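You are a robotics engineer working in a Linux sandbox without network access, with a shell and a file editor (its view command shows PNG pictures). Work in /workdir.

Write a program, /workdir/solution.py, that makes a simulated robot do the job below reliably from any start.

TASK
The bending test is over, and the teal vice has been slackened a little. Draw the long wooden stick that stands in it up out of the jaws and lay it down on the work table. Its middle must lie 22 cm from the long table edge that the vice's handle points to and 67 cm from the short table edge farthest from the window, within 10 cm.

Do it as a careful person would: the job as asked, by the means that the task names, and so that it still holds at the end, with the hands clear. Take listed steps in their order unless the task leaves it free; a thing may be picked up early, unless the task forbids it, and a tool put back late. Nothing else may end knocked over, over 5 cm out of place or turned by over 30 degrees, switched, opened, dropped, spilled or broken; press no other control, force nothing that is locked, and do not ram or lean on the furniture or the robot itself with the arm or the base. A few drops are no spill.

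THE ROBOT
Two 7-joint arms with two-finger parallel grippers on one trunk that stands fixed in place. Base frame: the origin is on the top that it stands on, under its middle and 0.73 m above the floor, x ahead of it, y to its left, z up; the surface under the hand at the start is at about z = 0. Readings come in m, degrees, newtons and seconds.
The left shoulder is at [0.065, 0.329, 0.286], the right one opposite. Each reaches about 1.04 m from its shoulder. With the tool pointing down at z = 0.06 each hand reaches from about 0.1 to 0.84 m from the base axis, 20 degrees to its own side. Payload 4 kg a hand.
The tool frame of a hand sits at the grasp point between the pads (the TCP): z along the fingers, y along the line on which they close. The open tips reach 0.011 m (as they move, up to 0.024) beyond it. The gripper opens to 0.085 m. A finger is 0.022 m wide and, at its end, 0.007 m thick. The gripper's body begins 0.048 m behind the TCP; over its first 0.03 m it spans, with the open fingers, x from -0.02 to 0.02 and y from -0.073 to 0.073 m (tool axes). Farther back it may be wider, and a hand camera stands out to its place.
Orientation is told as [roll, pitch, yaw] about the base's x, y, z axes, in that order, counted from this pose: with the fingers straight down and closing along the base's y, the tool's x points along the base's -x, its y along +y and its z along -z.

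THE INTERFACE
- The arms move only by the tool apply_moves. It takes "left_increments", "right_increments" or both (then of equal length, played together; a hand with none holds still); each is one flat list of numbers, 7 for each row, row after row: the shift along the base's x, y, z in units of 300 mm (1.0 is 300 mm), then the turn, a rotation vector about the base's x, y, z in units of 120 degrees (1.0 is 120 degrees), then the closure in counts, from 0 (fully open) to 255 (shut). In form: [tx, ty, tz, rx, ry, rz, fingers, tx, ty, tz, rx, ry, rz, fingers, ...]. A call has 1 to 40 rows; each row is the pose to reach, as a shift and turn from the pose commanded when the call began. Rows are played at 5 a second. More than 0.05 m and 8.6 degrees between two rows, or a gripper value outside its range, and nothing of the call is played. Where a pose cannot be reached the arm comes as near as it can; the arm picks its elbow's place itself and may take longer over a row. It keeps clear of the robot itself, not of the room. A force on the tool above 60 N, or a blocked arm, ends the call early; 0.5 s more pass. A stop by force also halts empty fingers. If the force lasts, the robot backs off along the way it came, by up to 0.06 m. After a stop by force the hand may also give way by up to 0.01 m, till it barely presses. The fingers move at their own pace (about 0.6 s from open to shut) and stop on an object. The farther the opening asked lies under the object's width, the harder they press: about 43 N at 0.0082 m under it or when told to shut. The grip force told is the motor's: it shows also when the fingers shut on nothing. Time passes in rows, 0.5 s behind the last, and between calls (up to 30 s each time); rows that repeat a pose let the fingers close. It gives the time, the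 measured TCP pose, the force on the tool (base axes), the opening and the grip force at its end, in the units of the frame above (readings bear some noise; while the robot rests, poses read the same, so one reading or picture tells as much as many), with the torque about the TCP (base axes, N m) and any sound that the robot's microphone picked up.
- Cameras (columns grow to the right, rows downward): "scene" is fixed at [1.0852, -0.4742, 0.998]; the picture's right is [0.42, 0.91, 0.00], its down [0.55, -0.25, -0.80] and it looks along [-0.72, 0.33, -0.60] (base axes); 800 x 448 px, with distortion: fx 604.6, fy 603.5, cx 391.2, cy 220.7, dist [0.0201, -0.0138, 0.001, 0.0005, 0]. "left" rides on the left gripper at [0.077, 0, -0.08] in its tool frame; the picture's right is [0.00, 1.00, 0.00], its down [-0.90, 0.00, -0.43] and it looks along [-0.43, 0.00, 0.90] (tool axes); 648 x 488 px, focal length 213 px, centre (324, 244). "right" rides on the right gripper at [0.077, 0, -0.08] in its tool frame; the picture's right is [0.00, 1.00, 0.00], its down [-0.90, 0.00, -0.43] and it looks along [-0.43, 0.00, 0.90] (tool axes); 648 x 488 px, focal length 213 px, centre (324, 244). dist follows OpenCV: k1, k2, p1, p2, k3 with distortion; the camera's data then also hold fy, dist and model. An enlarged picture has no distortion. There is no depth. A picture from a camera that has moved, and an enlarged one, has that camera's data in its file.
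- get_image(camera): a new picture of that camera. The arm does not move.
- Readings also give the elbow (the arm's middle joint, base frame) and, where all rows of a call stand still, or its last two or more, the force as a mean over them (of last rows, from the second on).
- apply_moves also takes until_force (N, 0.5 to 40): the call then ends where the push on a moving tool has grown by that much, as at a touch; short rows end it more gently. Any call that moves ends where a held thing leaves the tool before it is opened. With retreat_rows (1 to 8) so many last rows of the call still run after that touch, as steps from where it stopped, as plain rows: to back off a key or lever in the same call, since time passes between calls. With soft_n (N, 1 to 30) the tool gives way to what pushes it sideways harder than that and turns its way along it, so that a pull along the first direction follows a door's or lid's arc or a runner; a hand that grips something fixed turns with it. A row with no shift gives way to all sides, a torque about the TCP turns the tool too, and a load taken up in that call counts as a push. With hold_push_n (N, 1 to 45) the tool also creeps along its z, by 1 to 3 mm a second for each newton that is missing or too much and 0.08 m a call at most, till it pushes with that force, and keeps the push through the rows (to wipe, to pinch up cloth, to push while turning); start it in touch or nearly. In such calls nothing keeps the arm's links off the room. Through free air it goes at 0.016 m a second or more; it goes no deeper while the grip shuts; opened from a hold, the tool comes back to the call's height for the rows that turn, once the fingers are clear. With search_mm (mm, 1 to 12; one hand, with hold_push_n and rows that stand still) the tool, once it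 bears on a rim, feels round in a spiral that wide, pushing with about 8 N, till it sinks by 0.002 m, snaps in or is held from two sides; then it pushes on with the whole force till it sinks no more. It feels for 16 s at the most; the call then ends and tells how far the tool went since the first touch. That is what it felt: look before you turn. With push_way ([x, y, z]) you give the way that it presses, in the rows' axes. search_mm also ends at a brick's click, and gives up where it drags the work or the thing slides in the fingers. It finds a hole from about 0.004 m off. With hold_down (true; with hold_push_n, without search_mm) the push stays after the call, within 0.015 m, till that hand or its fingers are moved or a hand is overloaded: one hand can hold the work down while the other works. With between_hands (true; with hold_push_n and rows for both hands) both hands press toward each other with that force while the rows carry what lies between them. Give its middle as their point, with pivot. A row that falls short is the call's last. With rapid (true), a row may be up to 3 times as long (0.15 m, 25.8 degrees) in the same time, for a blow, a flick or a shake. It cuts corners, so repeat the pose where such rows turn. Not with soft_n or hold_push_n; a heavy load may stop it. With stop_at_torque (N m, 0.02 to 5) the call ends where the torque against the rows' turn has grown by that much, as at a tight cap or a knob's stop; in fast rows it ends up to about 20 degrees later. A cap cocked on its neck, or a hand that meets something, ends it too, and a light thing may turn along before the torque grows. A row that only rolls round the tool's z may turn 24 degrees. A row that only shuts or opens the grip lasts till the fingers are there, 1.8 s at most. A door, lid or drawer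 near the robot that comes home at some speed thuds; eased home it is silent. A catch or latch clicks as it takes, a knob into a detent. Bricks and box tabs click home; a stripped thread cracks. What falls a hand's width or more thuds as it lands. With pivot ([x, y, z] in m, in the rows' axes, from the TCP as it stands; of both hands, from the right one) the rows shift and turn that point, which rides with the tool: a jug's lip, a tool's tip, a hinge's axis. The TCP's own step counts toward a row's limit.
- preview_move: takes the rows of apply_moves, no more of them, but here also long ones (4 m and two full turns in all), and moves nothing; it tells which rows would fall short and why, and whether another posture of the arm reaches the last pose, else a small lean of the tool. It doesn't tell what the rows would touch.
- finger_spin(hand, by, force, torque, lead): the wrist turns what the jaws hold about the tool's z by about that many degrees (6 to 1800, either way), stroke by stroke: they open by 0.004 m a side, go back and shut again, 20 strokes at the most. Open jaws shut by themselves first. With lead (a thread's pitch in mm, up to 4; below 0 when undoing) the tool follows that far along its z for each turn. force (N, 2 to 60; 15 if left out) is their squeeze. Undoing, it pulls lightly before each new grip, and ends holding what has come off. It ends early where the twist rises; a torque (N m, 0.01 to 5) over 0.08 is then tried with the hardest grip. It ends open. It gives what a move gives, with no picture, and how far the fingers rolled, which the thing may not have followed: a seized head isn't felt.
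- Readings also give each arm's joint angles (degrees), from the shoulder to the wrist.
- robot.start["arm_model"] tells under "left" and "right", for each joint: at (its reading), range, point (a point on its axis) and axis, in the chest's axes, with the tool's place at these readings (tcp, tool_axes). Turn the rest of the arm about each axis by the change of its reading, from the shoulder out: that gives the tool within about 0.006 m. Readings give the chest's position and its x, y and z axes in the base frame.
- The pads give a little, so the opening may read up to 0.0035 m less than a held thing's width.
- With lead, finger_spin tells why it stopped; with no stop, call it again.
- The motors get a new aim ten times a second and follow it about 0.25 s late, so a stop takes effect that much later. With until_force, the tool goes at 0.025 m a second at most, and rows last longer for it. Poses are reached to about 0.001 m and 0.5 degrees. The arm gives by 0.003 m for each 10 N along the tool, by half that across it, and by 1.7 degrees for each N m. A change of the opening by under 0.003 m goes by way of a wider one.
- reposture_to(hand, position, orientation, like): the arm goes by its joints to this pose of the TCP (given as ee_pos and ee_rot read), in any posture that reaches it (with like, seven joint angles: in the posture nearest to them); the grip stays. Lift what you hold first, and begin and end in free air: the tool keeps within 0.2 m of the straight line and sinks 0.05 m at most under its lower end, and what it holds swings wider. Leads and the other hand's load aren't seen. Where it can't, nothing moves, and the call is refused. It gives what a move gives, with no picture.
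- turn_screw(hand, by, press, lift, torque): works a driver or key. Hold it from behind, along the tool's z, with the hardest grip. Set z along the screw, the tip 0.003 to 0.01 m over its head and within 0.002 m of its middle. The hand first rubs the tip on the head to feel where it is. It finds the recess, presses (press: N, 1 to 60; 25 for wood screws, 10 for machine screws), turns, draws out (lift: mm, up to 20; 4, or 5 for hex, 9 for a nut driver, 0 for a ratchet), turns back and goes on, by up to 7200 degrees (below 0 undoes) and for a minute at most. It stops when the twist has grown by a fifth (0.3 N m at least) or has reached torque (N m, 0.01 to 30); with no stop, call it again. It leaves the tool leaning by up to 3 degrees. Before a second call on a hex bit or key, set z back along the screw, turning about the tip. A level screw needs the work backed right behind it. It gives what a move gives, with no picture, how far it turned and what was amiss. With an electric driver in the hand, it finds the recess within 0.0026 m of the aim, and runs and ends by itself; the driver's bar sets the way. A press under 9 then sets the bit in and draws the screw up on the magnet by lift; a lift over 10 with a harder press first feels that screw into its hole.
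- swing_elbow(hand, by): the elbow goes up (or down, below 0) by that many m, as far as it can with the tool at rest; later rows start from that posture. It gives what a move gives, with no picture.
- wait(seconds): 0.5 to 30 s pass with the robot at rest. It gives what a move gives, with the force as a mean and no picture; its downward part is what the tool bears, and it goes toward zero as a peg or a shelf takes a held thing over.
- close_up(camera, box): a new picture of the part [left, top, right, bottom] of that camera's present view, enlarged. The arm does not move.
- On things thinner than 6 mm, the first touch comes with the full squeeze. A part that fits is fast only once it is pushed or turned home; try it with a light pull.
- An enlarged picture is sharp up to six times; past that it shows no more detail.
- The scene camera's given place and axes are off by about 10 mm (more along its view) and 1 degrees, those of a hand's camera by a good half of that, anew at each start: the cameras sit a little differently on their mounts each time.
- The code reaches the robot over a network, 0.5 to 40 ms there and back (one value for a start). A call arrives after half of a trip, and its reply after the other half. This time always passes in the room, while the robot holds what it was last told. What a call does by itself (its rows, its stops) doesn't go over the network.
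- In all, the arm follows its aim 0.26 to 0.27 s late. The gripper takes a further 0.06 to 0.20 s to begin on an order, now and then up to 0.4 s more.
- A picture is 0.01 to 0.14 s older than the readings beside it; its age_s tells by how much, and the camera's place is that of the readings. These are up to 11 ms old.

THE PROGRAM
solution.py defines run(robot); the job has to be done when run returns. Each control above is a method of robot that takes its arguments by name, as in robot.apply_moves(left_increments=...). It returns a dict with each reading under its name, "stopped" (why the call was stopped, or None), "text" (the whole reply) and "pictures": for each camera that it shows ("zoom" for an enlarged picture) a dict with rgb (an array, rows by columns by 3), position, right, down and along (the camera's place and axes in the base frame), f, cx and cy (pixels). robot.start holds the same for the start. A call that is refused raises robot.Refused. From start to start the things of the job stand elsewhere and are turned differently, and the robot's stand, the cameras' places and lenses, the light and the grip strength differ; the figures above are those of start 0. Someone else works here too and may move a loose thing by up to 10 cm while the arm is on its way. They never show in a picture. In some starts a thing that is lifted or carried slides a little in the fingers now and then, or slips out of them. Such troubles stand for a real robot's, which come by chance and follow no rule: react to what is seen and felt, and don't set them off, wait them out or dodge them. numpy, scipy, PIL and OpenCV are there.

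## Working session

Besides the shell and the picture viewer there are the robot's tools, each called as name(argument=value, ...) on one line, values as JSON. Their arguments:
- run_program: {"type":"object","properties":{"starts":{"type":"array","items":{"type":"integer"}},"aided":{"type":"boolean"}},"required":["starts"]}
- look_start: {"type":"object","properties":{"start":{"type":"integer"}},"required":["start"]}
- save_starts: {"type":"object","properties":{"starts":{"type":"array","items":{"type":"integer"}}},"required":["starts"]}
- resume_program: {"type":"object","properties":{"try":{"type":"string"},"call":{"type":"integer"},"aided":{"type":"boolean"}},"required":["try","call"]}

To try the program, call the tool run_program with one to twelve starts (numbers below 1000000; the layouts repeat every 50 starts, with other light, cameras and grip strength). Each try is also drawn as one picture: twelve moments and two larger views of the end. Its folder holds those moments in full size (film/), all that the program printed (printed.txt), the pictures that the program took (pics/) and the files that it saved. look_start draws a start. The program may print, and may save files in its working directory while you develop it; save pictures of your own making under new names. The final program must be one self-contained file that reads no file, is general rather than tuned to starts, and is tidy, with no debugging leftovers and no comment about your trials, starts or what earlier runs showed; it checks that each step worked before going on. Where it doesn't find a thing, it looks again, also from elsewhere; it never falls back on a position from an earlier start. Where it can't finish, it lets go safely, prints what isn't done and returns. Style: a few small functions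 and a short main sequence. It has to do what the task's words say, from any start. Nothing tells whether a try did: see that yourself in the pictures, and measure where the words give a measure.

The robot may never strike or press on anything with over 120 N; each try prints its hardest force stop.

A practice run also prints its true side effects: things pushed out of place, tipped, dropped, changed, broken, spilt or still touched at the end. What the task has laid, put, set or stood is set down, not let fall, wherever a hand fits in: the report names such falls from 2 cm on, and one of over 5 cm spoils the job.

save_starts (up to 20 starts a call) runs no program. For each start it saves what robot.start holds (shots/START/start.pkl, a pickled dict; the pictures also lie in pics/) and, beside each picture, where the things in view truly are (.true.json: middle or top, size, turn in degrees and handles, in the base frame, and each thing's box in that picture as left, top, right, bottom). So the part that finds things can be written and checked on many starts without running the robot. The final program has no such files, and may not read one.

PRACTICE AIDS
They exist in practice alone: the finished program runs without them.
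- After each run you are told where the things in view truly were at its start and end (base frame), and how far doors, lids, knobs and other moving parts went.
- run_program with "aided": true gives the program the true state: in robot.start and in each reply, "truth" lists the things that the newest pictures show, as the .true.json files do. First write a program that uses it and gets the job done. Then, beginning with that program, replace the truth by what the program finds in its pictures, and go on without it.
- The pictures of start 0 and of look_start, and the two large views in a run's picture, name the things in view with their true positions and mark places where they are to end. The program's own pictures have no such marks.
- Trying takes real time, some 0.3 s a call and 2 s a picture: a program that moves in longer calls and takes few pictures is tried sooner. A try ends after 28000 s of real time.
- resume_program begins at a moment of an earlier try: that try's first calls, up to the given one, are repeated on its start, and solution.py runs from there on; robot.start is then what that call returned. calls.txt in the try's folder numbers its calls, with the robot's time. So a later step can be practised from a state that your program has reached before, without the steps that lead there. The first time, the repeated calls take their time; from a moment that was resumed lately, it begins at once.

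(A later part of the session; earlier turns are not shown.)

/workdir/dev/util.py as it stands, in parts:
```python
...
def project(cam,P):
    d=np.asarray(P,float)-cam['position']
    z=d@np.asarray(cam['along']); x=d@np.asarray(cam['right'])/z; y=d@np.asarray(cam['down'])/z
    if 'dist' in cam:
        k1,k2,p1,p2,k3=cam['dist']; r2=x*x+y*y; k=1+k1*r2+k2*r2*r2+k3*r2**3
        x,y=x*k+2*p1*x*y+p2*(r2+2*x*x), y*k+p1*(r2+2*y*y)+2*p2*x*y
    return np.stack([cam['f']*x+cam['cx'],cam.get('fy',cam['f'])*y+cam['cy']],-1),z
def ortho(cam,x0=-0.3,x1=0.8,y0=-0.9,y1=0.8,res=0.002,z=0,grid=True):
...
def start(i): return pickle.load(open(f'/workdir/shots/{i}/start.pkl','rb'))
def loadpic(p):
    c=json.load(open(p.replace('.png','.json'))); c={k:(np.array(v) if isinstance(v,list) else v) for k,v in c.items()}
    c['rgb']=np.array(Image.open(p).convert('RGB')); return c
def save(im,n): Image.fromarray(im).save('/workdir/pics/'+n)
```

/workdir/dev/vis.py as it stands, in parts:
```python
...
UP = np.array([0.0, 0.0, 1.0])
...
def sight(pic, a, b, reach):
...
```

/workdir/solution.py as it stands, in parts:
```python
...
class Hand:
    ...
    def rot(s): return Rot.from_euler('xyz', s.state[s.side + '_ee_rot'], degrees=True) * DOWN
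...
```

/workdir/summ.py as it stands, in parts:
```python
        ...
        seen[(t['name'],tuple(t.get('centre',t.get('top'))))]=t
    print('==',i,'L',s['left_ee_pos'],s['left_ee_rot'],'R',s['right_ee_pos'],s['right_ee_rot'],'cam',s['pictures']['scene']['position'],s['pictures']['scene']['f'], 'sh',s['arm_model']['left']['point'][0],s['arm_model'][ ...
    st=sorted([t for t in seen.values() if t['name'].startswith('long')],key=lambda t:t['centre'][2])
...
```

View /workdir/pics/m.png

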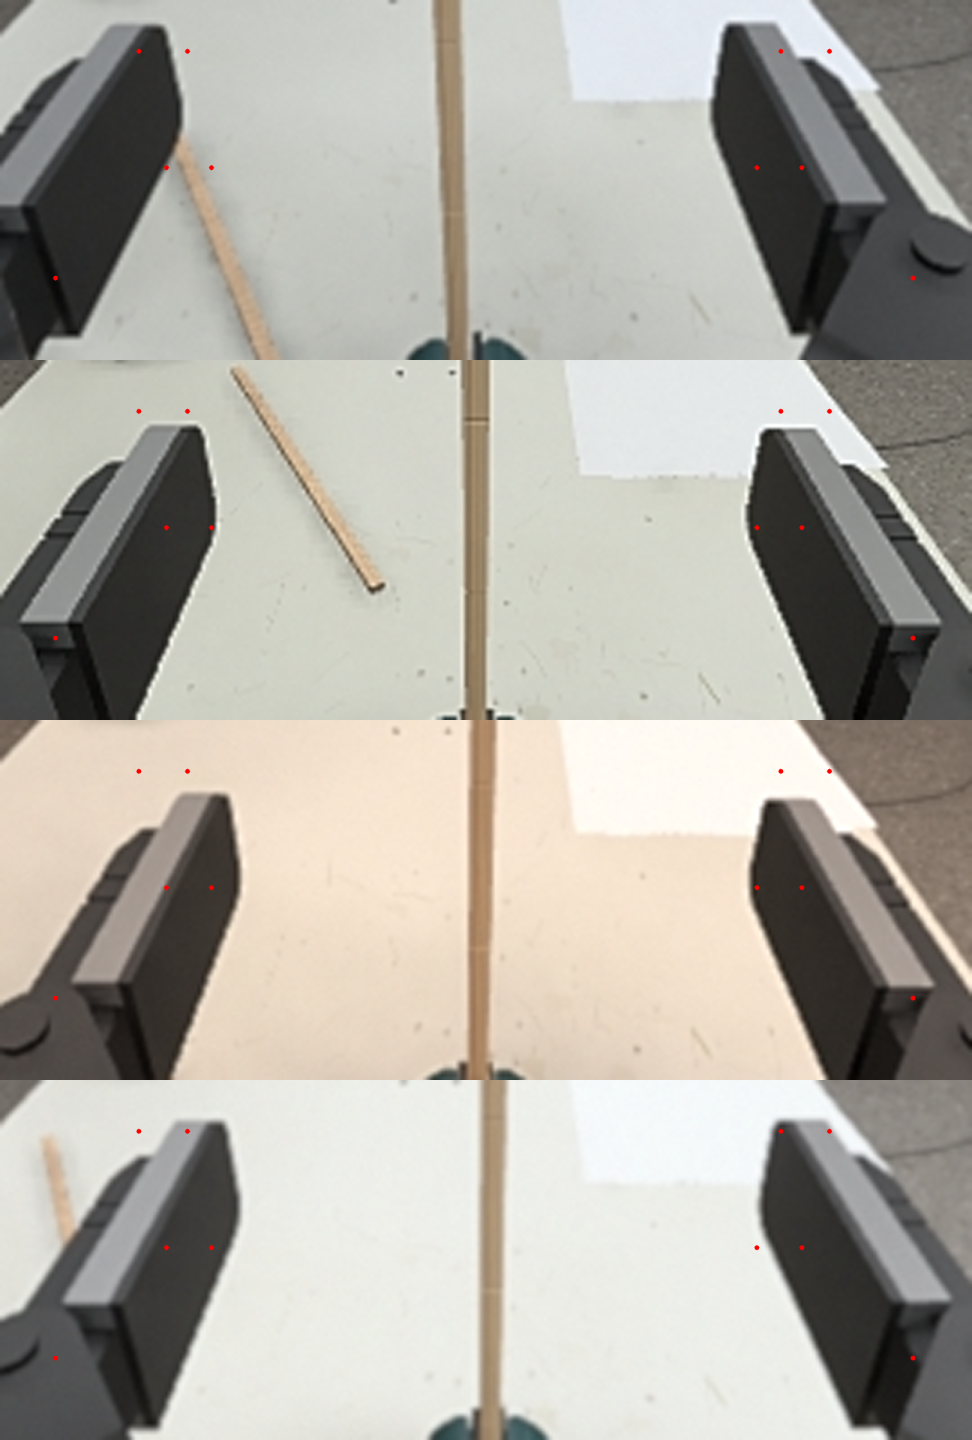

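```bash
cd /workdir/dev; cat >> vis.py <<'E'

def pixels(pic, points):
    rays = points - pic['position']
    depth = np.maximum(rays @ pic['along'], 1e-3)
    return [(pic[c] + pic['f'] * (rays @ pic[axis]) / depth).astype('f4') for c, axis in (('cx', 'right'), ('cy', 'down'))]

def mount_error(pic, tcp, rot, opening, tip=0.011):
    y, g = opening / 2, 0.0007
    rim = [((0.011, y + 0.001, tip), (0.011, y + 0.006, tip), (0, 0, g)),
           ((0.009, y, tip), (-0.007, y, tip), (0, -g, 0)),
           ((-0.011, y, tip - 0.005), (-0.011, y, tip - 0.03), (0, -g, 0))]
    points = np.vstack([np.linspace(a, b, 6) for a, b, _ in rim])
    outward = np.repeat([n for _, _, n in rim], 6, axis=0)
    points, outward = (np.vstack([v, v * [1, -1, 1]]) for v in (points, outward))
    light = np.log(pic['rgb'].mean(2) + 40).astype('f4')
    best = np.zeros(3)
    for step in (0.0015, 0.0004):
        shifts = best + step * np.mgrid[-12:13, -12:13, -12:13].reshape(3, -1).T
        outer, inner = (cv2.remap(light, *pixels(pic, tcp + (points + s * outward - shifts[:, None]) @ rot.T), cv2.INTER_LINEAR) for s in (1, -1))
        score = np.clip(outer - inner, -0.5, 0.5).mean(1)
        best = shifts[score.argmax()]
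    return best, score.max()
E
cat > t3.py <<'E'
from util import *; from vis import *
import glob,re,time
tags=['park','front','rear','a','b','c','in','held','up','flat','low','end','scene']
C=np.array([[0,1.,0],[-0.903,0,-0.4295],[-0.4295,0,0.903]])
def pose(p):
    R=np.array([p['right'],p['down'],p['along']]).T@C
    return p['position']-R@[0.0767,0,-0.0793],R
E=[]
for d in sorted(glob.glob('../runs/004_*')):
    fs=sorted(f for f in glob.glob(d+'/pics/*.png') if '000_' not in f); P=dict(zip(tags,map(loadpic,fs))); P['r0']=loadpic(d+'/pics/000_right.png')
    S=np.array(eval(re.search(r'pic park.*?\]\), (\[.*?\])',open(d+'/log.txt').read()).group(1))); S[2]=0
    t=time.time(); M={k:mount_error(P[k],*pose(P[k]),0.085) for k in ('r0','rear','a','c')}; t=time.time()-t
    out={}
    for k in ('r0','rear','a','b','c'):
        P[k]['position']=P[k]['position']+pose(P[k])[1]@M['c'][0]
        g=S+([0.02,0.02,0] if k in ('r0','rear') else [0.004,0.004,0])
        out[k]=sight(P[k],g+0.1*UP,g+0.5*UP,0.06 if k in ('r0','rear') else 0.02)
    def tri(ks,z=0.308):
        A=np.array([out[k][0] for k in ks]); b=np.array([out[k][0]@out[k][1] for k in ks])-A[:,2]*z
        return np.round((np.linalg.lstsq(A[:,:2],b,rcond=None)[0]-S[:2])*1000,1)
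    E.append([tri(k) for k in (['r0','rear'],['a','b'],['a','c'],['a','b','c'])])
    print(d[-7:],' '.join('%s%.2f'%(np.round(m*1000,1),s) for m,s in M.values()),'|',*E[-1])
print(np.mean(E,0),np.std(E,0),t)
E
time python3 t3.py
```

```text
_start1 [-1.1  6.  -6. ]0.37 [-1.1  6.  -5.6]0.47 [-1.1  6.  -6. ]0.34 [-1.1  6.  -5.6]0.42 | [-2.1  1.4] [-1.4  1.3] [-0.8  0.4] [-1.2  1.3]
start13 [ 5.6  0.  -3.7]0.37 [ 4.4  0.4 -2.5]0.45 [ 4.2  0.4 -2.9]0.35 [ 4.4  0.4 -2.5]0.43 | [ 0.7 -2.6] [-2.3 -2.7] [-0.8 -5.1] [-1.7 -2.7]
start17 [ 9.4 -1.9 -6.4]0.35 [ 9.  -1.9 -6. ]0.41 [ 8.6 -1.9 -6.7]0.35 [ 8.6 -1.9 -6. ]0.39 | [ 1.3 -6.5] [-1.9  0.5] [-0.9 -1.3] [-1.5  0.4]
start18 [ 2.2 -2.6 -6.3]0.36 [ 2.3 -2.6 -6.1]0.46 [ 2.3 -2.2 -6.7]0.34 [ 2.2 -2.6 -6.3]0.40 | [-2.4  0.7] [-3.  -1.7] [-0.2 -6.6] [-1.9 -1.9]
_start2 [ 7.4  3.7 -2.9]0.37 [ 7.4  3.7 -2.5]0.46 [ 7.4  3.7 -2.5]0.34 [ 7.   3.7 -2.5]0.44 | [-2.   0.6] [0.6 3.7] [-1.1  6.5] [-0.   3.8]
_start3 [ 3.4 -1.5  1.9]0.37 [ 1.8 -2.3  3.1]0.42 [ 1.  -2.3  2.3]0.33 [ 1.8 -2.3  3.1]0.39 | [0.2 0.7] [-3.5 -2.5] [-1.1 -6.6] [-2.6 -2.7]
_start4 [ 1.1 -3.4  2.3]0.36 [ 0.3 -3.4  3.1]0.45 [ 0.3 -3.4  2.7]0.35 [ 0.7 -3.4  2.7]0.42 | [-1.8 -0.8] [-2.  -1.5] [-0.1 -4.7] [-1.2 -1.6]
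_start5 [-6.4 -1.1  4.1]0.32 [-6.  -1.1  4.5]0.39 [-6.8 -0.7  4.2]0.32 [-6.8 -1.1  4.9]0.36 | [ 0.7 -2.5] [-1.1  2.8] [0.  0.9] [-0.6  2.7]
_start6 [ 0.7 -1.9 -0.7]0.35 [ 0.3 -1.9 -0.3]0.46 [ 0.7 -1.5 -0.7]0.38 [ 0.3 -1.9  0.1]0.45 | [-0.9  1.4] [-2.4 -2.5] [-0.1 -6.5] [-1.5 -2.7]
_start7 [1.6 4.5 9.8]0.34 [1.9 4.5 9.7]0.44 [-0.1  4.5  8.2]0.34 [1.5 4.5 9.8]0.44 | [-2.6  2.7] [-0.4  1.6] [-0.9  2.3] [-0.6  1.6]
_start8 [1.1 3.4 0. ]0.37 [0.7 3.4 0.4]0.46 [0.5 3.4 0.5]0.35 [0.7 3.4 0.4]0.41 | [-2.1 -0.4] [0.9 6.8] [-0.2  8.5] [0.5 6.9]
_start9 [ 5.2  2.2 -2.2]0.32 [ 4.9  2.3 -2. ]0.40 [ 4.7  2.2 -3.4]0.31 [ 5.2  2.2 -2.2]0.38 | [0.1 7.7] [-1.4 -0.6] [-0.9 -1.4] [-1.2 -0.6]
[[-0.90833333  0.2       ]
 [-1.49166667  0.43333333]
 [-0.59166667 -1.13333333]
 [-1.125       0.375     ]] [[1.36042783 3.25857842]
 [1.28027232 2.81819485]
 [0.41121433 4.88592082]
 [0.8094494  2.89341926]] 1.2211322784423828
real	0m33.723s
user	0m20.948s
sys	0m8.311s
```

```bash
cd /workdir/dev; cat > t4.py <<'E'
from util import *; from vis import *
import glob,re,time
from t3h import *
ims=[]
for d in ['004_start2','004_start3','004_start7','004_start17']:
    P=load('../runs/'+d)
    for k in ('rear','end'):
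        P[k]['position']=P[k]['position']+pose(P[k])[1]@mount_error(P['rear'],*pose(P['rear']),0.085)[0]
        ims.append(ortho(P[k],-0.25,0.75,-0.85,0.85,res=0.0022))
save(np.vstack([np.hstack(ims[i:i+2]) for i in (0,2,4)]),'m.png')
E
cat > t3h.py <<'E'
from util import *
import glob
tags=['park','front','rear','a','b','c','in','held','up','flat','low','end','scene']
C=np.array([[0,1.,0],[-0.903,0,-0.4295],[-0.4295,0,0.903]])
def pose(p):
    R=np.array([p['right'],p['down'],p['along']]).T@C
    return p['position']-R@[0.0767,0,-0.0793],R
def load(d):
    fs=sorted(f for f in glob.glob(d+'/pics/*.png') if '000_' not in f); P=dict(zip(tags,map(loadpic,fs))); P['r0']=loadpic(d+'/pics/000_right.png'); P['l0']=loadpic(d+'/pics/000_left.png'); return P
E
python3 t4.py; python3 -c "
from PIL import Image
Image.open('/workdir/runs/004_start2/film.png').crop((0,600,1280,1000)).save('/workdir/pics/f.png')"
```

```text
(no output)
```

View /workdir/pics/m.png

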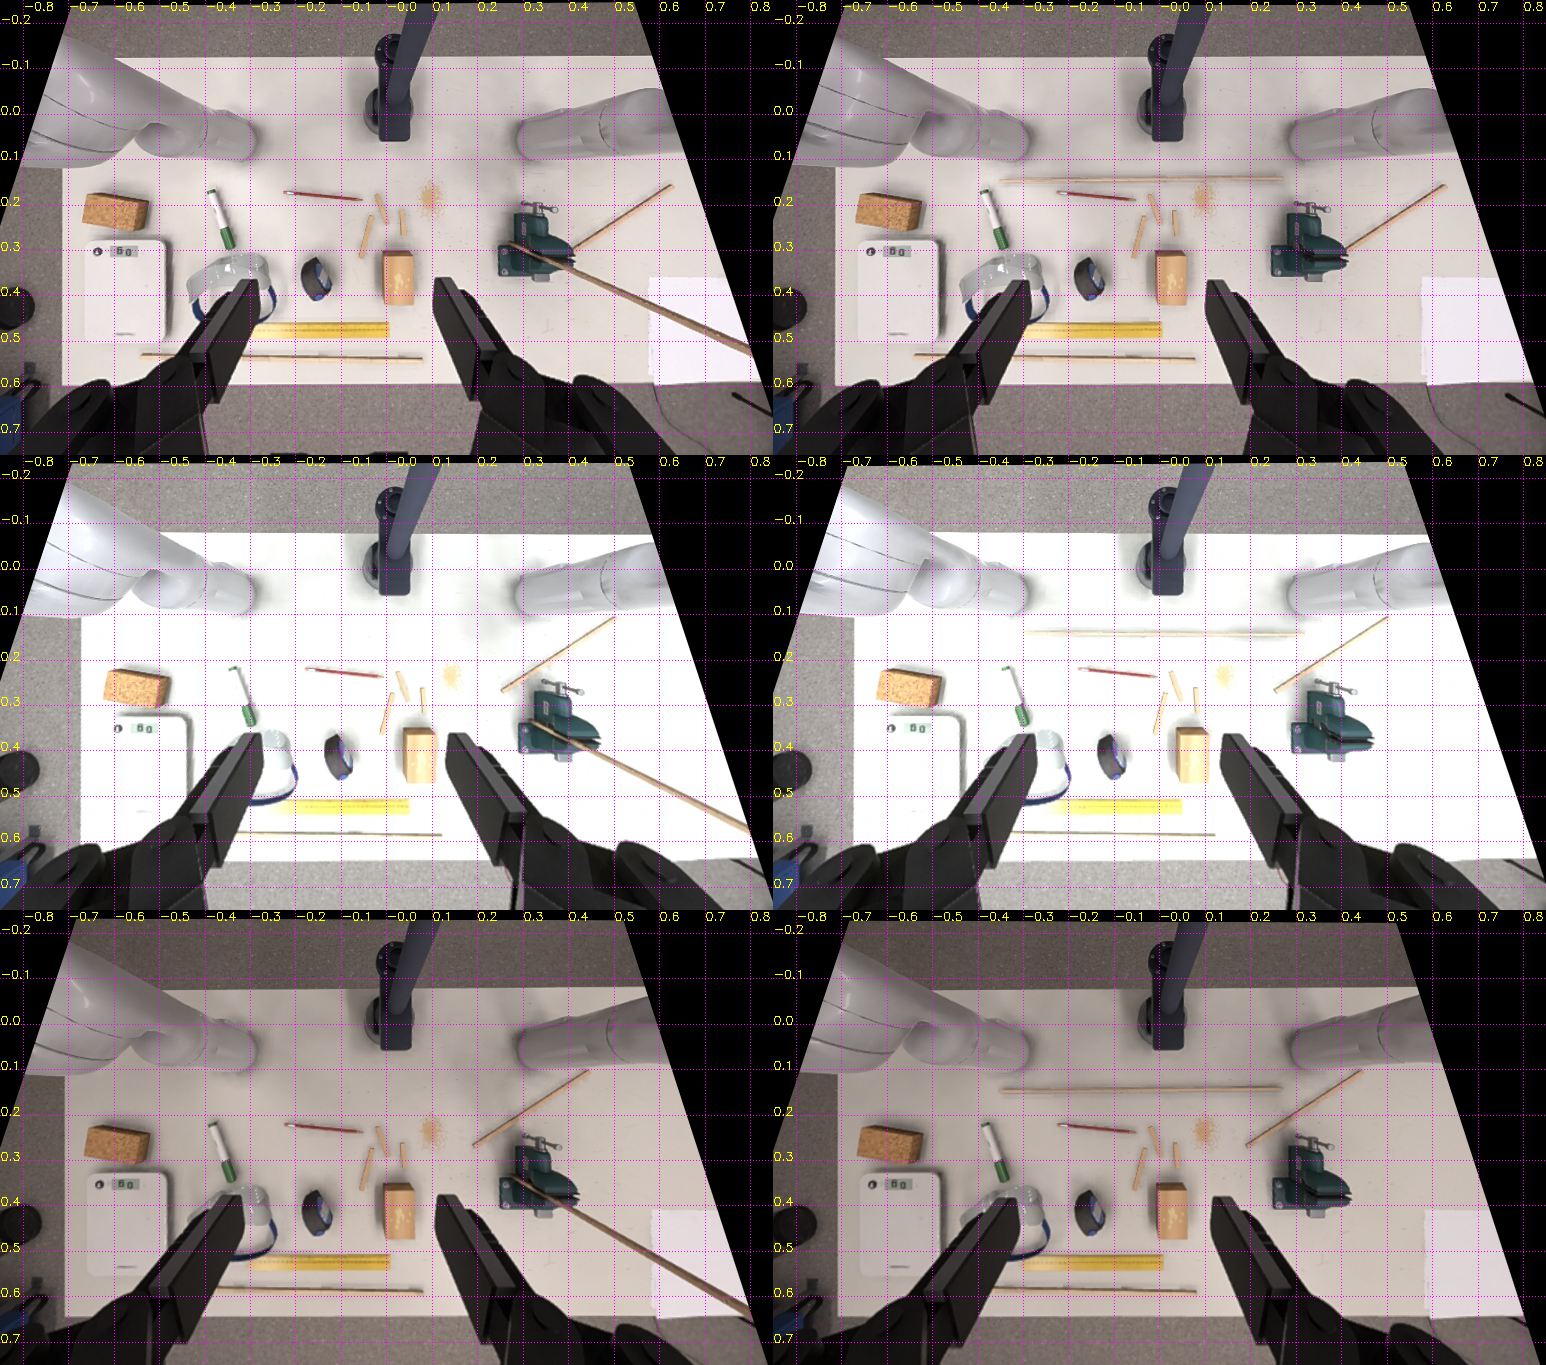

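View /workdir/pics/f.png

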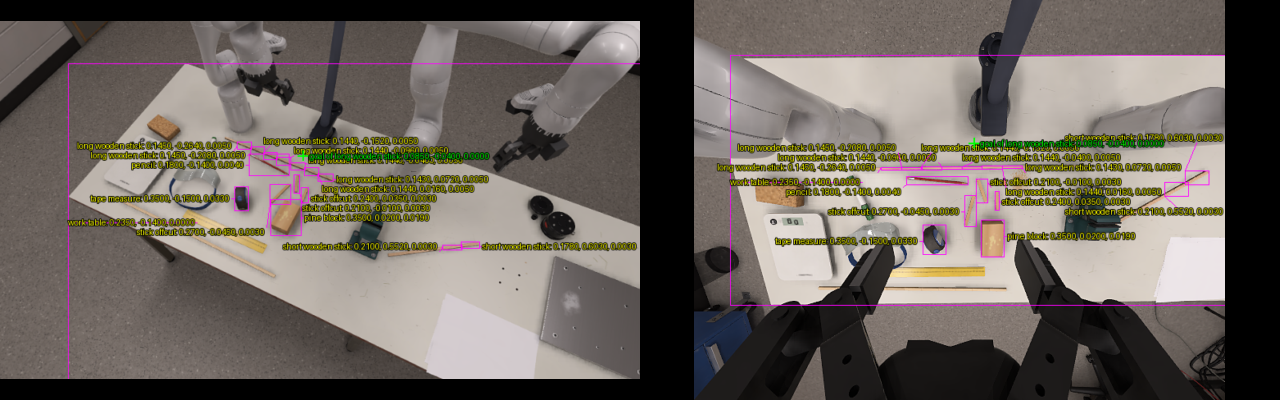

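```bash
cd /workdir/dev; cat > t5.py <<'E'
from t3h import *; from vis import *
import glob
for d in sorted(glob.glob('../runs/004_*')):
    a=loadpic(d+'/pics/000_scene.png')['rgb'].astype(int); b=loadpic(sorted(glob.glob(d+'/pics/*scene.png'))[-1])['rgb'].astype(int)
    P=load(d); o=[ortho(P[k],0,0.65,-0.7,0.75,res=0.004,grid=False) for k in ('rear','end')]
    df=np.clip(np.abs(o[0].astype(int)-o[1])*3,0,255).astype('u1')
    try: L.append(df)
    except NameError: L=[df]
save(np.vstack([np.hstack(L[i:i+4]) for i in (0,4,8)]),'m.png')
E
python3 t5.py
```

```text
(no output)
```

View /workdir/pics/m.png

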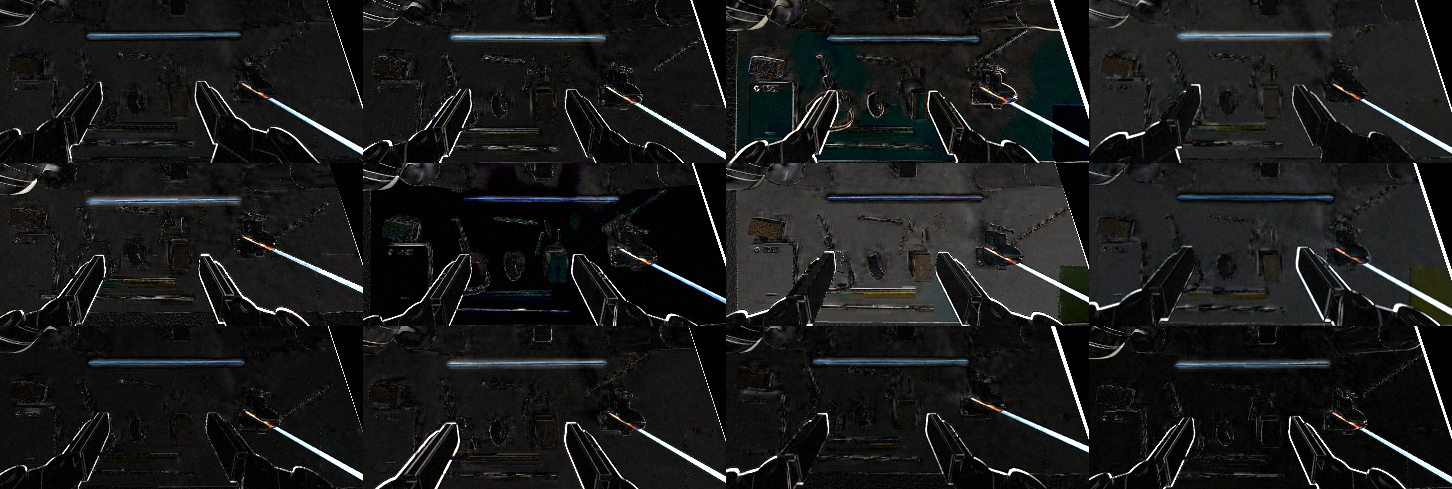

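```bash
cd /workdir; cp solution.py dev/aided_v2.py; cat > solution.py <<'E'
"""Draw the long stick out of the vice and lay it on the work table.

The right hand takes the stick at its middle from the side, so that a quarter
turn brings it level with the fingers pointing down. The robot stands at the
long table edge that the vice's handle points to, with the window to its left.
"""
from collections import namedtuple

import cv2
import numpy as np
from scipy import ndimage
from scipy.spatial.transform import Rotation

FROM_LONG_EDGE, FROM_SHORT_EDGE = 0.22, 0.67
NEAR_ENOUGH = 0.085             # the 0.10 m allowed, less the error of measuring
LENGTH = 0.615                  # of the long stick
GRIP_DEPTH = 0.011              # how far beyond the TCP the stick is held
TIP_OPEN, TIP_SHUT = 0.011, 0.024
OPEN, AJAR, SHUT = 0, 160, 255
UP = np.array([0.0, 0.0, 1.0])
DOWN = Rotation.from_matrix(np.diag([-1.0, 1.0, -1.0]))

# Poses from which the hand camera overlooks the table: TCP and backward tilt.
LOOKOUTS = [((0.38, -0.05, 0.42), 0), ((0.19, -0.08, 0.40), 13)]
OTHER_LOOKOUTS = [((0.45, -0.18, 0.40), 5), ((0.27, -0.15, 0.38), 20)]

# Maps of the table top are kept on this grid.
CELL = 0.0025
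GRID = np.stack(np.meshgrid(np.arange(-0.35, 0.85, CELL), np.arange(-1.0, 1.0, CELL), [0.0],
                            indexing="ij"), -1)[:, :, 0]

Stick = namedtuple("Stick", "middle axis")


class Trouble(Exception):
    """A step did not work."""


def unit(vector):
    return np.asarray(vector, float) / np.linalg.norm(vector)


def about(axis, degrees):
    return Rotation.from_euler(axis, degrees, degrees=True)


def facing(approach, axis):
    """The tool orientation with x along `axis` and the fingers nearest to `approach`."""
    across = unit(np.cross(approach, axis))
    return Rotation.from_matrix(np.column_stack([axis, across, np.cross(axis, across)]))


# ---------------------------------------------------------------- pictures

def sample(picture, image, points):
    """The values of `image` where the picture shows these points; NaN outside it."""
    rays = points - picture["position"]
    depth = np.maximum(rays @ picture["along"], 1e-3)
    u, v = ((picture[centre] + picture["f"] * (rays @ picture[axis]) / depth).astype("f4")
            for centre, axis in (("cx", "right"), ("cy", "down")))
    return cv2.remap(image.astype("f4"), u, v, cv2.INTER_LINEAR, borderValue=(np.nan,) * 4)


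def on_map(values, points):
    """The values of a table map at these points."""
    cells = np.moveaxis((points - GRID[0, 0])[..., :2] / CELL, -1, 0)
    return ndimage.map_coordinates(values, cells, order=0)


def colours(picture, opening):
    """Log colours, with the bright table as zero and NaN where the fingers are."""
    rgb = cv2.GaussianBlur(picture["rgb"].astype("f4"), (0, 0), 0.6) + 8
    grey = rgb.mean(2)
    colour = np.log(rgb / np.median(rgb[grey >= np.percentile(grey, 80)], axis=0))
    v, u = np.indices(grey.shape)
    x, y = (u - picture["cx"]) / picture["f"], (v - picture["cy"]) / picture["f"]
    colour[y > 0.1 + 0.6 * abs(abs(x) - 5.3 * opening)] = np.nan
    return colour


def woodness(colour):
    red, green, blue = np.moveaxis(colour, -1, 0)
    return np.clip(np.minimum(red - blue, 3 * (green - blue)), 0, 0.5) * (red > green)


def mount_error(picture, tcp, rotation, opening):
    """How far the camera sits from its given place (tool axes), from the open fingers' outline."""
    y, tip, gap = opening / 2, TIP_OPEN, 0.0007
    edges = [((0.011, y + 0.001, tip), (0.011, y + 0.006, tip), (0, 0, gap)),
             ((0.009, y, tip), (-0.007, y, tip), (0, -gap, 0)),
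             ((-0.011, y, tip - 0.005), (-0.011, y, tip - 0.03), (0, -gap, 0))]
    rim = np.vstack([np.linspace(a, b, 6) for a, b, _ in edges])
    outward = np.repeat([out for _, _, out in edges], 6, axis=0)
    rim, outward = (np.vstack([side, side * [1, -1, 1]]) for side in (rim, outward))
    light = np.log(picture["rgb"].mean(2) + 40)
    error = np.zeros(3)
    for step in (0.0015, 0.0004):
        shifts = error + step * np.mgrid[-12:13, -12:13, -12:13].reshape(3, -1).T
        outer, inner = (sample(picture, light, tcp + (rim + out - shifts[:, None]) @ rotation.as_matrix().T)
                        for out in (outward, -outward))
        contrast = np.clip(outer - inner, -0.5, 0.5).mean(1)
        error = shifts[contrast.argmax()]
    return error if contrast.max() > 0.2 else np.zeros(3)


# ---------------------------------------------------------------- the table

def find_edge(views, headings, distances):
    """The strongest drop from bright top to dark floor, as (outward normal, distance)."""
    edges = []
    for heading in np.radians(headings):
        out = np.array([np.cos(heading), np.sin(heading), 0])
        points = distances[:, None, None] * out + np.arange(-1, 1, 0.01)[:, None] * np.cross(UP, out)
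        light = np.hstack([sample(view, view["colour"][..., 1], points) for view in views])
        drop = np.minimum(light[:-2], light[1:-1] + 0.15) - light[2:]
        length = 0.01 * np.nansum(np.clip(drop / 0.3, -1, 1) * (light[:-2] > -0.45), axis=1)
        edges.append((length.max(), out, distances[1 + length.argmax()]))
    length, out, distance = max(edges, key=lambda edge: edge[0])
    if length < 0.3:
        raise Trouble("a table edge was not found")
    return out, distance


def thin_wood(view):
    """Map of the narrow wooden things that a view shows."""
    wood = np.nan_to_num(woodness(sample(view, view["colour"], GRID)))
    return cv2.morphologyEx(wood, cv2.MORPH_TOPHAT, np.ones((9, 9))) > 0.05


class Table:
    """The goal and what lies around it."""

    def __init__(self, views, arm_bases):
        rear, to_rear = find_edge(views, np.arange(160, 200, 0.5), np.arange(0, 0.4, 0.004))
        self.ahead, self.left = -rear, np.cross(rear, UP)
        heading = np.degrees(np.arctan2(-self.left[1], -self.left[0]))
        end, to_end = find_edge(views, heading + np.arange(-2, 2.5, 0.5), np.arange(0.35, 1.1, 0.004))
        self.goal = np.linalg.solve([rear, end, UP], [to_rear - FROM_LONG_EDGE, to_end - FROM_SHORT_EDGE, 0])
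        self.arm_bases = arm_bases
        self.free = np.zeros(GRID.shape[:2], bool)
        self.other_wood = np.zeros(GRID.shape[:2], bool)

    def update(self, view, stick):
        """Note where the view shows bare table, passing over what the long stick hides."""
        colour = sample(view, view["colour"], GRID)
        normal = np.cross(GRID - view["position"], stick.axis)
        hidden = abs(normal @ (stick.middle - view["position"])) < 0.013 * np.linalg.norm(normal, axis=2)
        seen = np.isfinite(colour).all(2) & ~hidden
        coded = np.clip(200 + 100 * np.nan_to_num(colour, nan=-0.1), 0, 255).astype("u1")
        around = cv2.medianBlur(coded, 21).astype(float)
        plain = abs(cv2.blur(coded, (2, 2)) - around).max(2) < 13
        bare = plain & (around.min(2) > 145) & (np.ptp(around, axis=2) < 20)
        self.free[seen] = bare[seen]

    def clearance(self):
        """Map of the distance to the nearest thing, edge or arm base."""
        room = ndimage.distance_transform_edt(self.free) * CELL
        for base in self.arm_bases:
            room = np.minimum(room, np.linalg.norm(GRID - base, axis=2) - 0.05)
        return room

    def hand_fits(self, points):
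        """Whether a hand that points down at these points stays off the robot's post and arm bases."""
        return (np.linalg.norm(points[..., :2], axis=-1) > 0.145) & np.all(
            [np.linalg.norm((points - base)[..., :2], axis=-1) > 0.2 for base in self.arm_bases], axis=0)

    def free_place(self, held_at):
        """The clear place nearest to the goal for a stick held this far from its middle."""
        room = self.clearance()
        middles = self.goal + np.mgrid[-0.1:0.1:0.004, -0.25:0.25:0.01, 0:1].reshape(3, -1).T
        miss = np.linalg.norm(middles - self.goal, axis=1)
        places = []
        for turn in np.arange(-12, 13, 2):
            axis = about("z", turn).apply(self.left)
            hand = middles + held_at * axis
            line = middles[:, None] + np.linspace(-0.01 - LENGTH / 2, LENGTH / 2 + 0.01, 80)[:, None] * axis
            gap = np.minimum(on_map(room, line).min(1), on_map(room, hand) - 0.01)
            cost = (miss + 10 * np.maximum(miss - 0.075, 0) + 3 * np.maximum(0.025 - gap, 0)
                    + 0.001 * abs(turn) + 10 * ~self.hand_fits(hand) + (gap < 0.006))
            places.append((cost.min(), Stick(middles[cost.argmin()], axis)))
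        return min(places, key=lambda place: place[0])[1]


# ---------------------------------------------------------------- the stick

def find_vice(view):
    """The middle of the largest teal patch."""
    red, green, blue = np.moveaxis(sample(view, view["colour"], GRID + 0.03 * UP), -1, 0)
    teal = ndimage.binary_opening((green - red > 0.2) & (blue - red > 0.15) & (abs(green - blue) < 0.2),
                                  iterations=2)
    labels, _ = ndimage.label(ndimage.binary_dilation(teal, iterations=6))
    sizes = np.bincount(labels[teal], minlength=1)
    if sizes.max() * CELL ** 2 < 0.002:
        raise Trouble("the vice was not found")
    return GRID[teal & (labels == sizes.argmax())].mean(0)


def sight(view, guess, reach):
    """Points along the guess, moved sideways to where the view shows the stick, or None."""
    along = np.linspace(-0.22, 0.22, 89)
    line = guess.middle + along[:, None] * guess.axis
    across = unit(np.cross(guess.axis, guess.middle - view["position"]))
    offsets = np.arange(-reach - 0.014, reach + 0.014, 0.0005)
    wood = woodness(view["colour"])
    best, found = 0.08, None
    for slope in np.linspace(-4 * reach, 4 * reach, 61):
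        sheared = line + slope * along[:, None] * across
        strip = sample(view, wood, sheared[:, None] + offsets[:, None] * across)
        strip = ndimage.gaussian_filter1d(strip, 5, axis=1, truncate=2.5)
        ridge = strip[:, 28:-28] - np.maximum(strip[:, :-56], strip[:, 56:])
        seen = np.isfinite(ridge)
        score = np.nansum(np.minimum(ridge, 0.3), axis=0) / np.maximum(seen.sum(0), 25)
        k = score.argmax()
        if score[k] > best:
            best, found = score[k], sheared[seen[:, k]] + offsets[28 + k] * across
    return found


def locate(views, guess, reach):
    """The stick within `reach` of a guess, from its bearings in several views, or None."""
    sideways = np.linalg.svd([guess.axis])[2][1:]
    rows, misses = list(0.01 * np.eye(4)), [0.0] * 4
    for view in views:
        points = sight(view, guess, reach)
        if points is None:
            return None
        normal = unit(np.cross(points[0] - view["position"], points[-1] - view["position"]))
        for point in points[[0, -1]]:
            along = (point - guess.middle) @ guess.axis
            rows.append(np.r_[sideways @ normal, along * sideways @ normal])
            misses.append(normal @ (point - guess.middle - along * guess.axis))
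    shift, lean = np.linalg.lstsq(rows, misses, rcond=None)[0].reshape(2, 2) @ sideways
    return Stick(guess.middle + shift, unit(guess.axis + lean))


def find_standing(views):
    """The stick upright in the vice, or None."""
    vice = np.mean([find_vice(view) for view in views], axis=0)
    stick = locate(views, Stick(vice + LENGTH / 2 * UP, UP), 0.08)
    if stick is None or np.linalg.norm(stick.middle - LENGTH / 2 * stick.axis - vice) > 0.09:
        return None
    return stick


def find_lying(views, table):
    """The long stick on the table, as the longest line of thin wood that is new there, or None."""
    best, found = 0.55, None
    for view in views:
        points = GRID[thin_wood(view) & ~table.other_wood]
        if len(points) < 100:
            continue
        lines = []
        for heading in np.radians(np.arange(0, 180, 0.5)):
            axis = np.array([np.cos(heading), np.sin(heading), 0])
            lanes = np.round((points @ np.cross(UP, axis) + 2) / 0.005).astype(int)
            votes = np.convolve(np.bincount(lanes), [1, 2, 1], "same")
            lines.append((votes.max(), axis, points[abs(lanes - votes.argmax()) <= 1]))
        _, axis, inside = max(lines, key=lambda line: line[0])
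        centre = inside.mean(0)
        steps = np.arange(-1, 1, 0.005)
        present = np.histogram((inside - centre) @ axis, steps)[0] > 0
        cover = ndimage.uniform_filter1d(present.astype(float), round(LENGTH / 0.005))
        if cover.max() > best:
            shift = steps[:-1][cover > cover.max() - 0.01].mean()
            best, found = cover.max(), Stick(centre + shift * axis + 0.004 * UP, axis)
    return found


# ---------------------------------------------------------------- the hands

class Hand:
    """One arm, moved along straight lines between tool poses."""

    def __init__(self, robot, side):
        self.robot, self.side, self.reading = robot, side, robot.start
        self.base = np.array(robot.start["arm_model"][side]["point"][0]) * [1, 1, 0]
        self.closure, self.mount = OPEN, None

    def read(self, name):
        return np.array(self.reading[f"{self.side}_{name}"])

    @property
    def position(self):
        return self.read("ee_pos")

    @property
    def rotation(self):
        return about("xyz", self.read("ee_rot")) * DOWN

    @property
    def holding(self):
        return self.closure == SHUT and 0.002 < self.read("opening") < 0.014

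    def play(self, poses, **options):
        """Pass through the poses and settle on the last; true if no call was stopped."""
        for first in range(0, len(poses), 38):
            part = poses[first:first + 38]
            rows = [[*(position - self.position) / 0.3,
                     *(rotation * self.rotation.inv()).as_rotvec(degrees=True) / 120, self.closure]
                    for position, rotation in part + 2 * part[-1:]]
            self.reading = self.robot.apply_moves(
                **{f"{self.side}_increments": np.ravel(rows).tolist()}, **options)
            print('  ', self.side, *[self.read(k).tolist() for k in ('ee_pos', 'force', 'torque', 'opening', 'joint angles')], self.reading['time'], [l for l in self.reading['text'].split('\n') if not l.startswith(('left_', 'right_', 'time', 'chest')) and 'joints allow' not in l])  # DEV
            if self.reading["stopped"]:
                return False
        return True

    def line_to(self, position, rotation=None, step=0.03):
        shift = position - self.position
        turn = np.zeros(3) if rotation is None else (rotation * self.rotation.inv()).as_rotvec()
        count = 1 + int(max(np.linalg.norm(shift) / step, np.degrees(np.linalg.norm(turn)) / 6))
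        return [(self.position + part * shift, Rotation.from_rotvec(part * turn) * self.rotation)
                for part in np.arange(1, count + 1) / count]

    def move(self, position, rotation=None, step=0.03, within=0.01):
        if not self.play(self.line_to(position, rotation, step)):
            raise Trouble(self.reading["stopped"])
        if np.linalg.norm(self.position - position) > within:
            raise Trouble(f"the {self.side} hand did not reach {np.round(position, 2)}")

    def feel(self, position):
        """Move gently toward a position; true if something was touched on the way."""
        return not self.play(self.line_to(position, step=0.005), until_force=4)

    def fingers(self, closure):
        self.closure = closure
        self.play(4 * [(self.position, self.rotation)])

    def look(self):
        self.reading = self.robot.get_image(camera=self.side)
        view = dict(self.reading["pictures"][self.side])
        if self.mount is None:
            self.mount = mount_error(view, self.position, self.rotation, self.read("opening"))
            print('mount', self.mount)  # DEV
        view["position"] = view["position"] + self.rotation.apply(self.mount)
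        view["colour"] = colours(view, self.read("opening"))
        return view


# ---------------------------------------------------------------- the steps

def survey(hand, lookouts):
    views = []
    for position, tilt in lookouts:
        hand.move(np.array(position), about("y", tilt) * DOWN, within=0.05)
        views.append(hand.look())
    return views


def search(hand, find, what):
    """Look from the usual places and, if that shows nothing, from others."""
    for lookouts in (LOOKOUTS, OTHER_LOOKOUTS):
        views = survey(hand, lookouts)
        found = find(views)
        if found is not None:
            return found
    raise Trouble(f"{what} was not found")


def stand_aside(hand, stick):
    """Step the left hand back from the stick, then swing it outward about its own base."""
    position = hand.position + 0.04 * unit((hand.position - stick.middle) * [1, 1, 0])
    position[2] = min(position[2], 0.44)
    hand.move(position, within=0.03)
    arm, rotation = hand.position - hand.base, hand.rotation
    swing = 65 - np.degrees(np.arctan2(arm[1], arm[0]))
    hand.play([(hand.base + turn.apply(arm), turn * rotation) for turn in about("z", np.linspace(0, swing, 25))])
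    if np.linalg.norm((hand.position - stick.middle)[:2]) < 0.2:
        raise Trouble("the left hand did not get out of the way")


def draw_out(hand, stick, table):
    rotation = facing(table.left, stick.axis)
    hand.move(hand.position, facing(-UP, table.left))
    views = []
    for aside in (0.08, -0.06):
        hand.move(stick.middle + rotation.apply([0.05, aside, -0.08]), rotation, within=0.03)
        views.append(hand.look())
    stick = locate(views, stick, 0.025)
    if stick is None:
        raise Trouble("the stick was not seen from near by")
    print('near', stick)  # DEV
    rotation = facing(table.left, stick.axis)
    hand.move(stick.middle - rotation.apply([0, 0, 0.06]), rotation)
    hand.move(stick.middle - rotation.apply([0, 0, GRIP_DEPTH]), rotation, step=0.012)
    hand.fingers(SHUT)
    if not hand.holding:
        raise Trouble("the fingers missed the stick")
    hand.move(hand.position + 0.14 * stick.axis, step=0.015)


def lay_down(hand, table, held_at):
    place = table.free_place(held_at)
    rotation = facing(-UP, place.axis)
    hand.move(place.middle + held_at * place.axis + 0.11 * table.ahead + 0.25 * UP, rotation)
    table.update(hand.look(), Stick(hand.position - GRIP_DEPTH * UP, place.axis))
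    place = table.free_place(held_at)
    print('place', place)  # DEV
    spot = place.middle + held_at * place.axis
    hand.move(spot + 0.12 * UP, facing(-UP, place.axis))
    hand.move(spot + 0.045 * UP, step=0.02)
    if not (hand.feel(spot + 0.015 * UP) and hand.holding):
        raise Trouble("the stick was not set down")
    hand.fingers(AJAR)
    hand.move(spot + 0.15 * UP)
    hand.closure = OPEN


def run(robot):
    left, right = Hand(robot, "left"), Hand(robot, "right")
    views = survey(right, LOOKOUTS)
    table = Table(views, [left.base, right.base])
    stick = find_standing(views)
    print(table.goal, table.left, stick)
    table.other_wood = np.any([ndimage.binary_dilation(thin_wood(view), iterations=5) for view in views], axis=0)
    for view in views:
        table.update(view, stick)
    stand_aside(left, stick)
    draw_out(right, stick, table)
    lay_down(right, table, 0.0)
    views = survey(right, LOOKOUTS[::-1])
    stick = find_lying(views, table)
    print(stick, np.linalg.norm(stick.middle - table.goal), find_standing(views))
E
cd dev; cat > t6.py <<'E'
import sys; sys.path.insert(0,'..')
from t3h import *
import solution as S, re, time
np.set_printoptions(precision=3,suppress=True)
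def view(p,m,op=0.085):
    p=dict(p); p['position']=p['position']+pose(p)[1]@m; p['colour']=S.colours(p,op); return p
ims=[]
for d in sorted(glob.glob('../runs/004_*')):
    P=load(d); T=np.array(eval(re.search(r'pic park.*?\]\), (\[.*?\])',open(d+'/log.txt').read()).group(1)))
    t0=time.time()
    tcp,R=pose(P['front']); m=S.mount_error(P['front'],tcp,S.Rotation.from_matrix(R),0.085)
    V=[view(P[k],m) for k in ('front','rear')]
    tab=S.Table(V,[np.array([.06,.33,0]),np.array([.06,-.33,0])])
    st=S.find_standing(V)
    near=S.locate([view(P[k],m) for k in 'ab'],st,0.025)
    both=S.locate(V+[view(P[k],m) for k in 'ab'],st,0.025)
    tab.other_wood=np.any([S.ndimage.binary_dilation(S.thin_wood(v),iterations=5) for v in V],axis=0)
    for v in V: tab.update(v,st)
    f1=tab.free.copy(); pl=tab.free_place(0)
    tcp,R=pose(P['flat']); tab.update(view(P['flat'],m,0.006),S.Stick(tcp-0.012*S.UP,R[:,0])); pl2=tab.free_place(0)
    e=view(P['end'],m); ly=S.find_lying([e],tab)
    print(d[-7:],'goal',(tab.goal-(T+[-.2,-.312,-.308]))[:2]*1000//1,'far',(st.middle-T)[:2]*1000//1,st.axis[:2],'near',(near.middle-T)[:2]*1000//1,near.axis[:2],'both',(both.middle-T)[:2]*1000//1,'place',pl.middle[:2],pl.axis[0].round(2),pl2.middle[:2],pl2.axis[0].round(2),'lying',ly and ly.middle[:2], S.find_standing([e,e]) and 1,round(time.time()-t0,1))
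    ims.append(np.dstack([f1*255,tab.free*255,S.thin_wood(e)*255]).astype('u1')[80:420,80:720])
save(np.vstack([np.hstack(ims[i:i+2]) for i in (2,4,8)]),'m.png')
E
python3 t6.py
```

```text
_start1 goal [ 5. -5.] far [-2.  7.] [0.004 0.028] near [-3. -2.] [0.003 0.016] both [-3.  0.] place [ 0.14  -0.044] 0.0 [ 0.14  -0.044] 0.0 lying [ 0.143 -0.044] None 7.3Traceback (most recent call last):
  File "/workdir/dev/t6.py", line 15, in <module>
    near=S.locate([view(P[k],m) for k in 'ab'],st,0.025)
  File "/workdir/dev/../solution.py", line 221, in locate
    sideways = np.linalg.svd([guess.axis])[2][1:]
                              ^^^^^^^^^^
AttributeError: 'NoneType' object has no attribute 'axis'
```

View /workdir/pics/m.png

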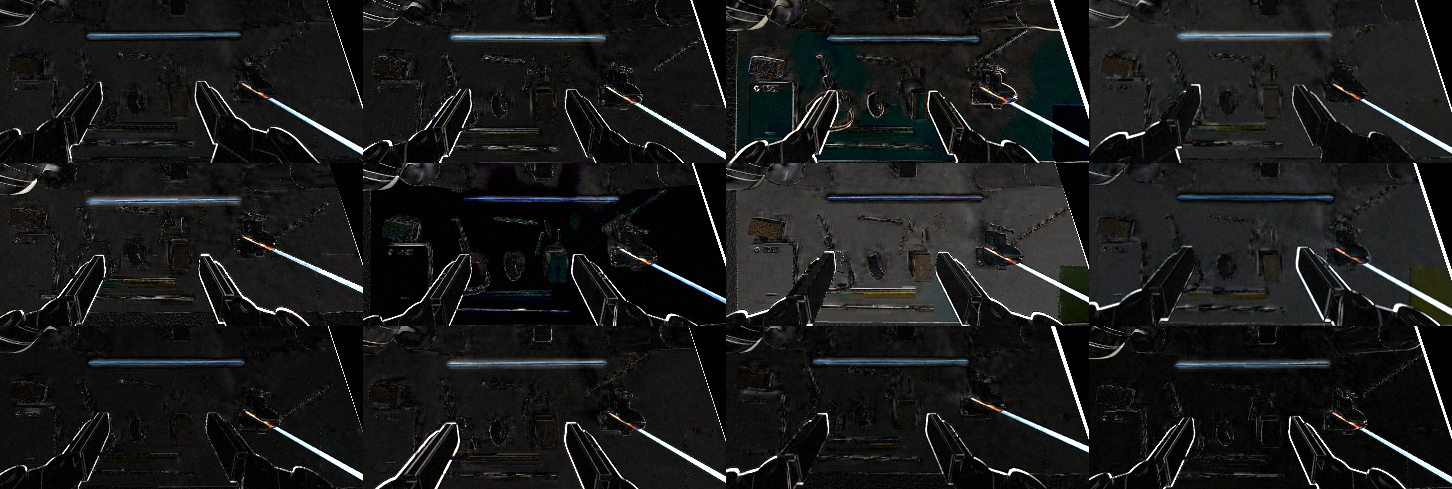

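```bash
cd /workdir/dev; cat > t7.py <<'E'
import sys; sys.path.insert(0,'..')
from t3h import *
import solution as S, re, time
np.set_printoptions(precision=3,suppress=True)
def view(p,m,op=0.085):
    p=dict(p); p['position']=p['position']+pose(p)[1]@m; p['colour']=S.colours(p,op); return p
ims=[]
for d in ['../runs/004_start13','../runs/004_start17','../runs/004_start6']:
    P=load(d)
    tcp,R=pose(P['front']); m=S.mount_error(P['front'],tcp,S.Rotation.from_matrix(R),0.085)
    V=[view(P[k],m) for k in ('front','rear')]
    vice=np.mean([S.find_vice(v) for v in V],0); print(m,[S.find_vice(v) for v in V])
    g=S.Stick(vice+S.LENGTH/2*S.UP,S.UP); r=[]
    for v in V:
        pts=S.sight(v,g,0.08); im=v['rgb'].copy(); im[np.isnan(v['colour'][...,0])]//=2
        if pts is not None:
            for u in project(v,pts)[0]: cv2.circle(im,tuple(u.astype(int).tolist()),1,(0,0,255),-1)
        r.append(im[:330])
    print(S.locate(V,g,0.08)); ims.append(np.hstack(r))
save(np.vstack(ims),'m.png')
E
python3 t7.py
```

```text
[ 0.003  0.    -0.004] [array([0.342, 0.3  , 0.   ]), array([0.322, 0.313, 0.   ])]
None
[ 0.007 -0.002 -0.009] [array([0.343, 0.346, 0.   ]), array([0.337, 0.35 , 0.   ])]
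Stick(middle=array([0.341, 0.318, 0.307]), axis=array([0.   , 0.001, 1.   ]))
[ 0.    -0.002 -0.001] [array([0.336, 0.3  , 0.   ]), array([0.326, 0.31 , 0.   ])]
Stick(middle=array([0.336, 0.279, 0.307]), axis=array([0.004, 0.028, 1.   ]))
```

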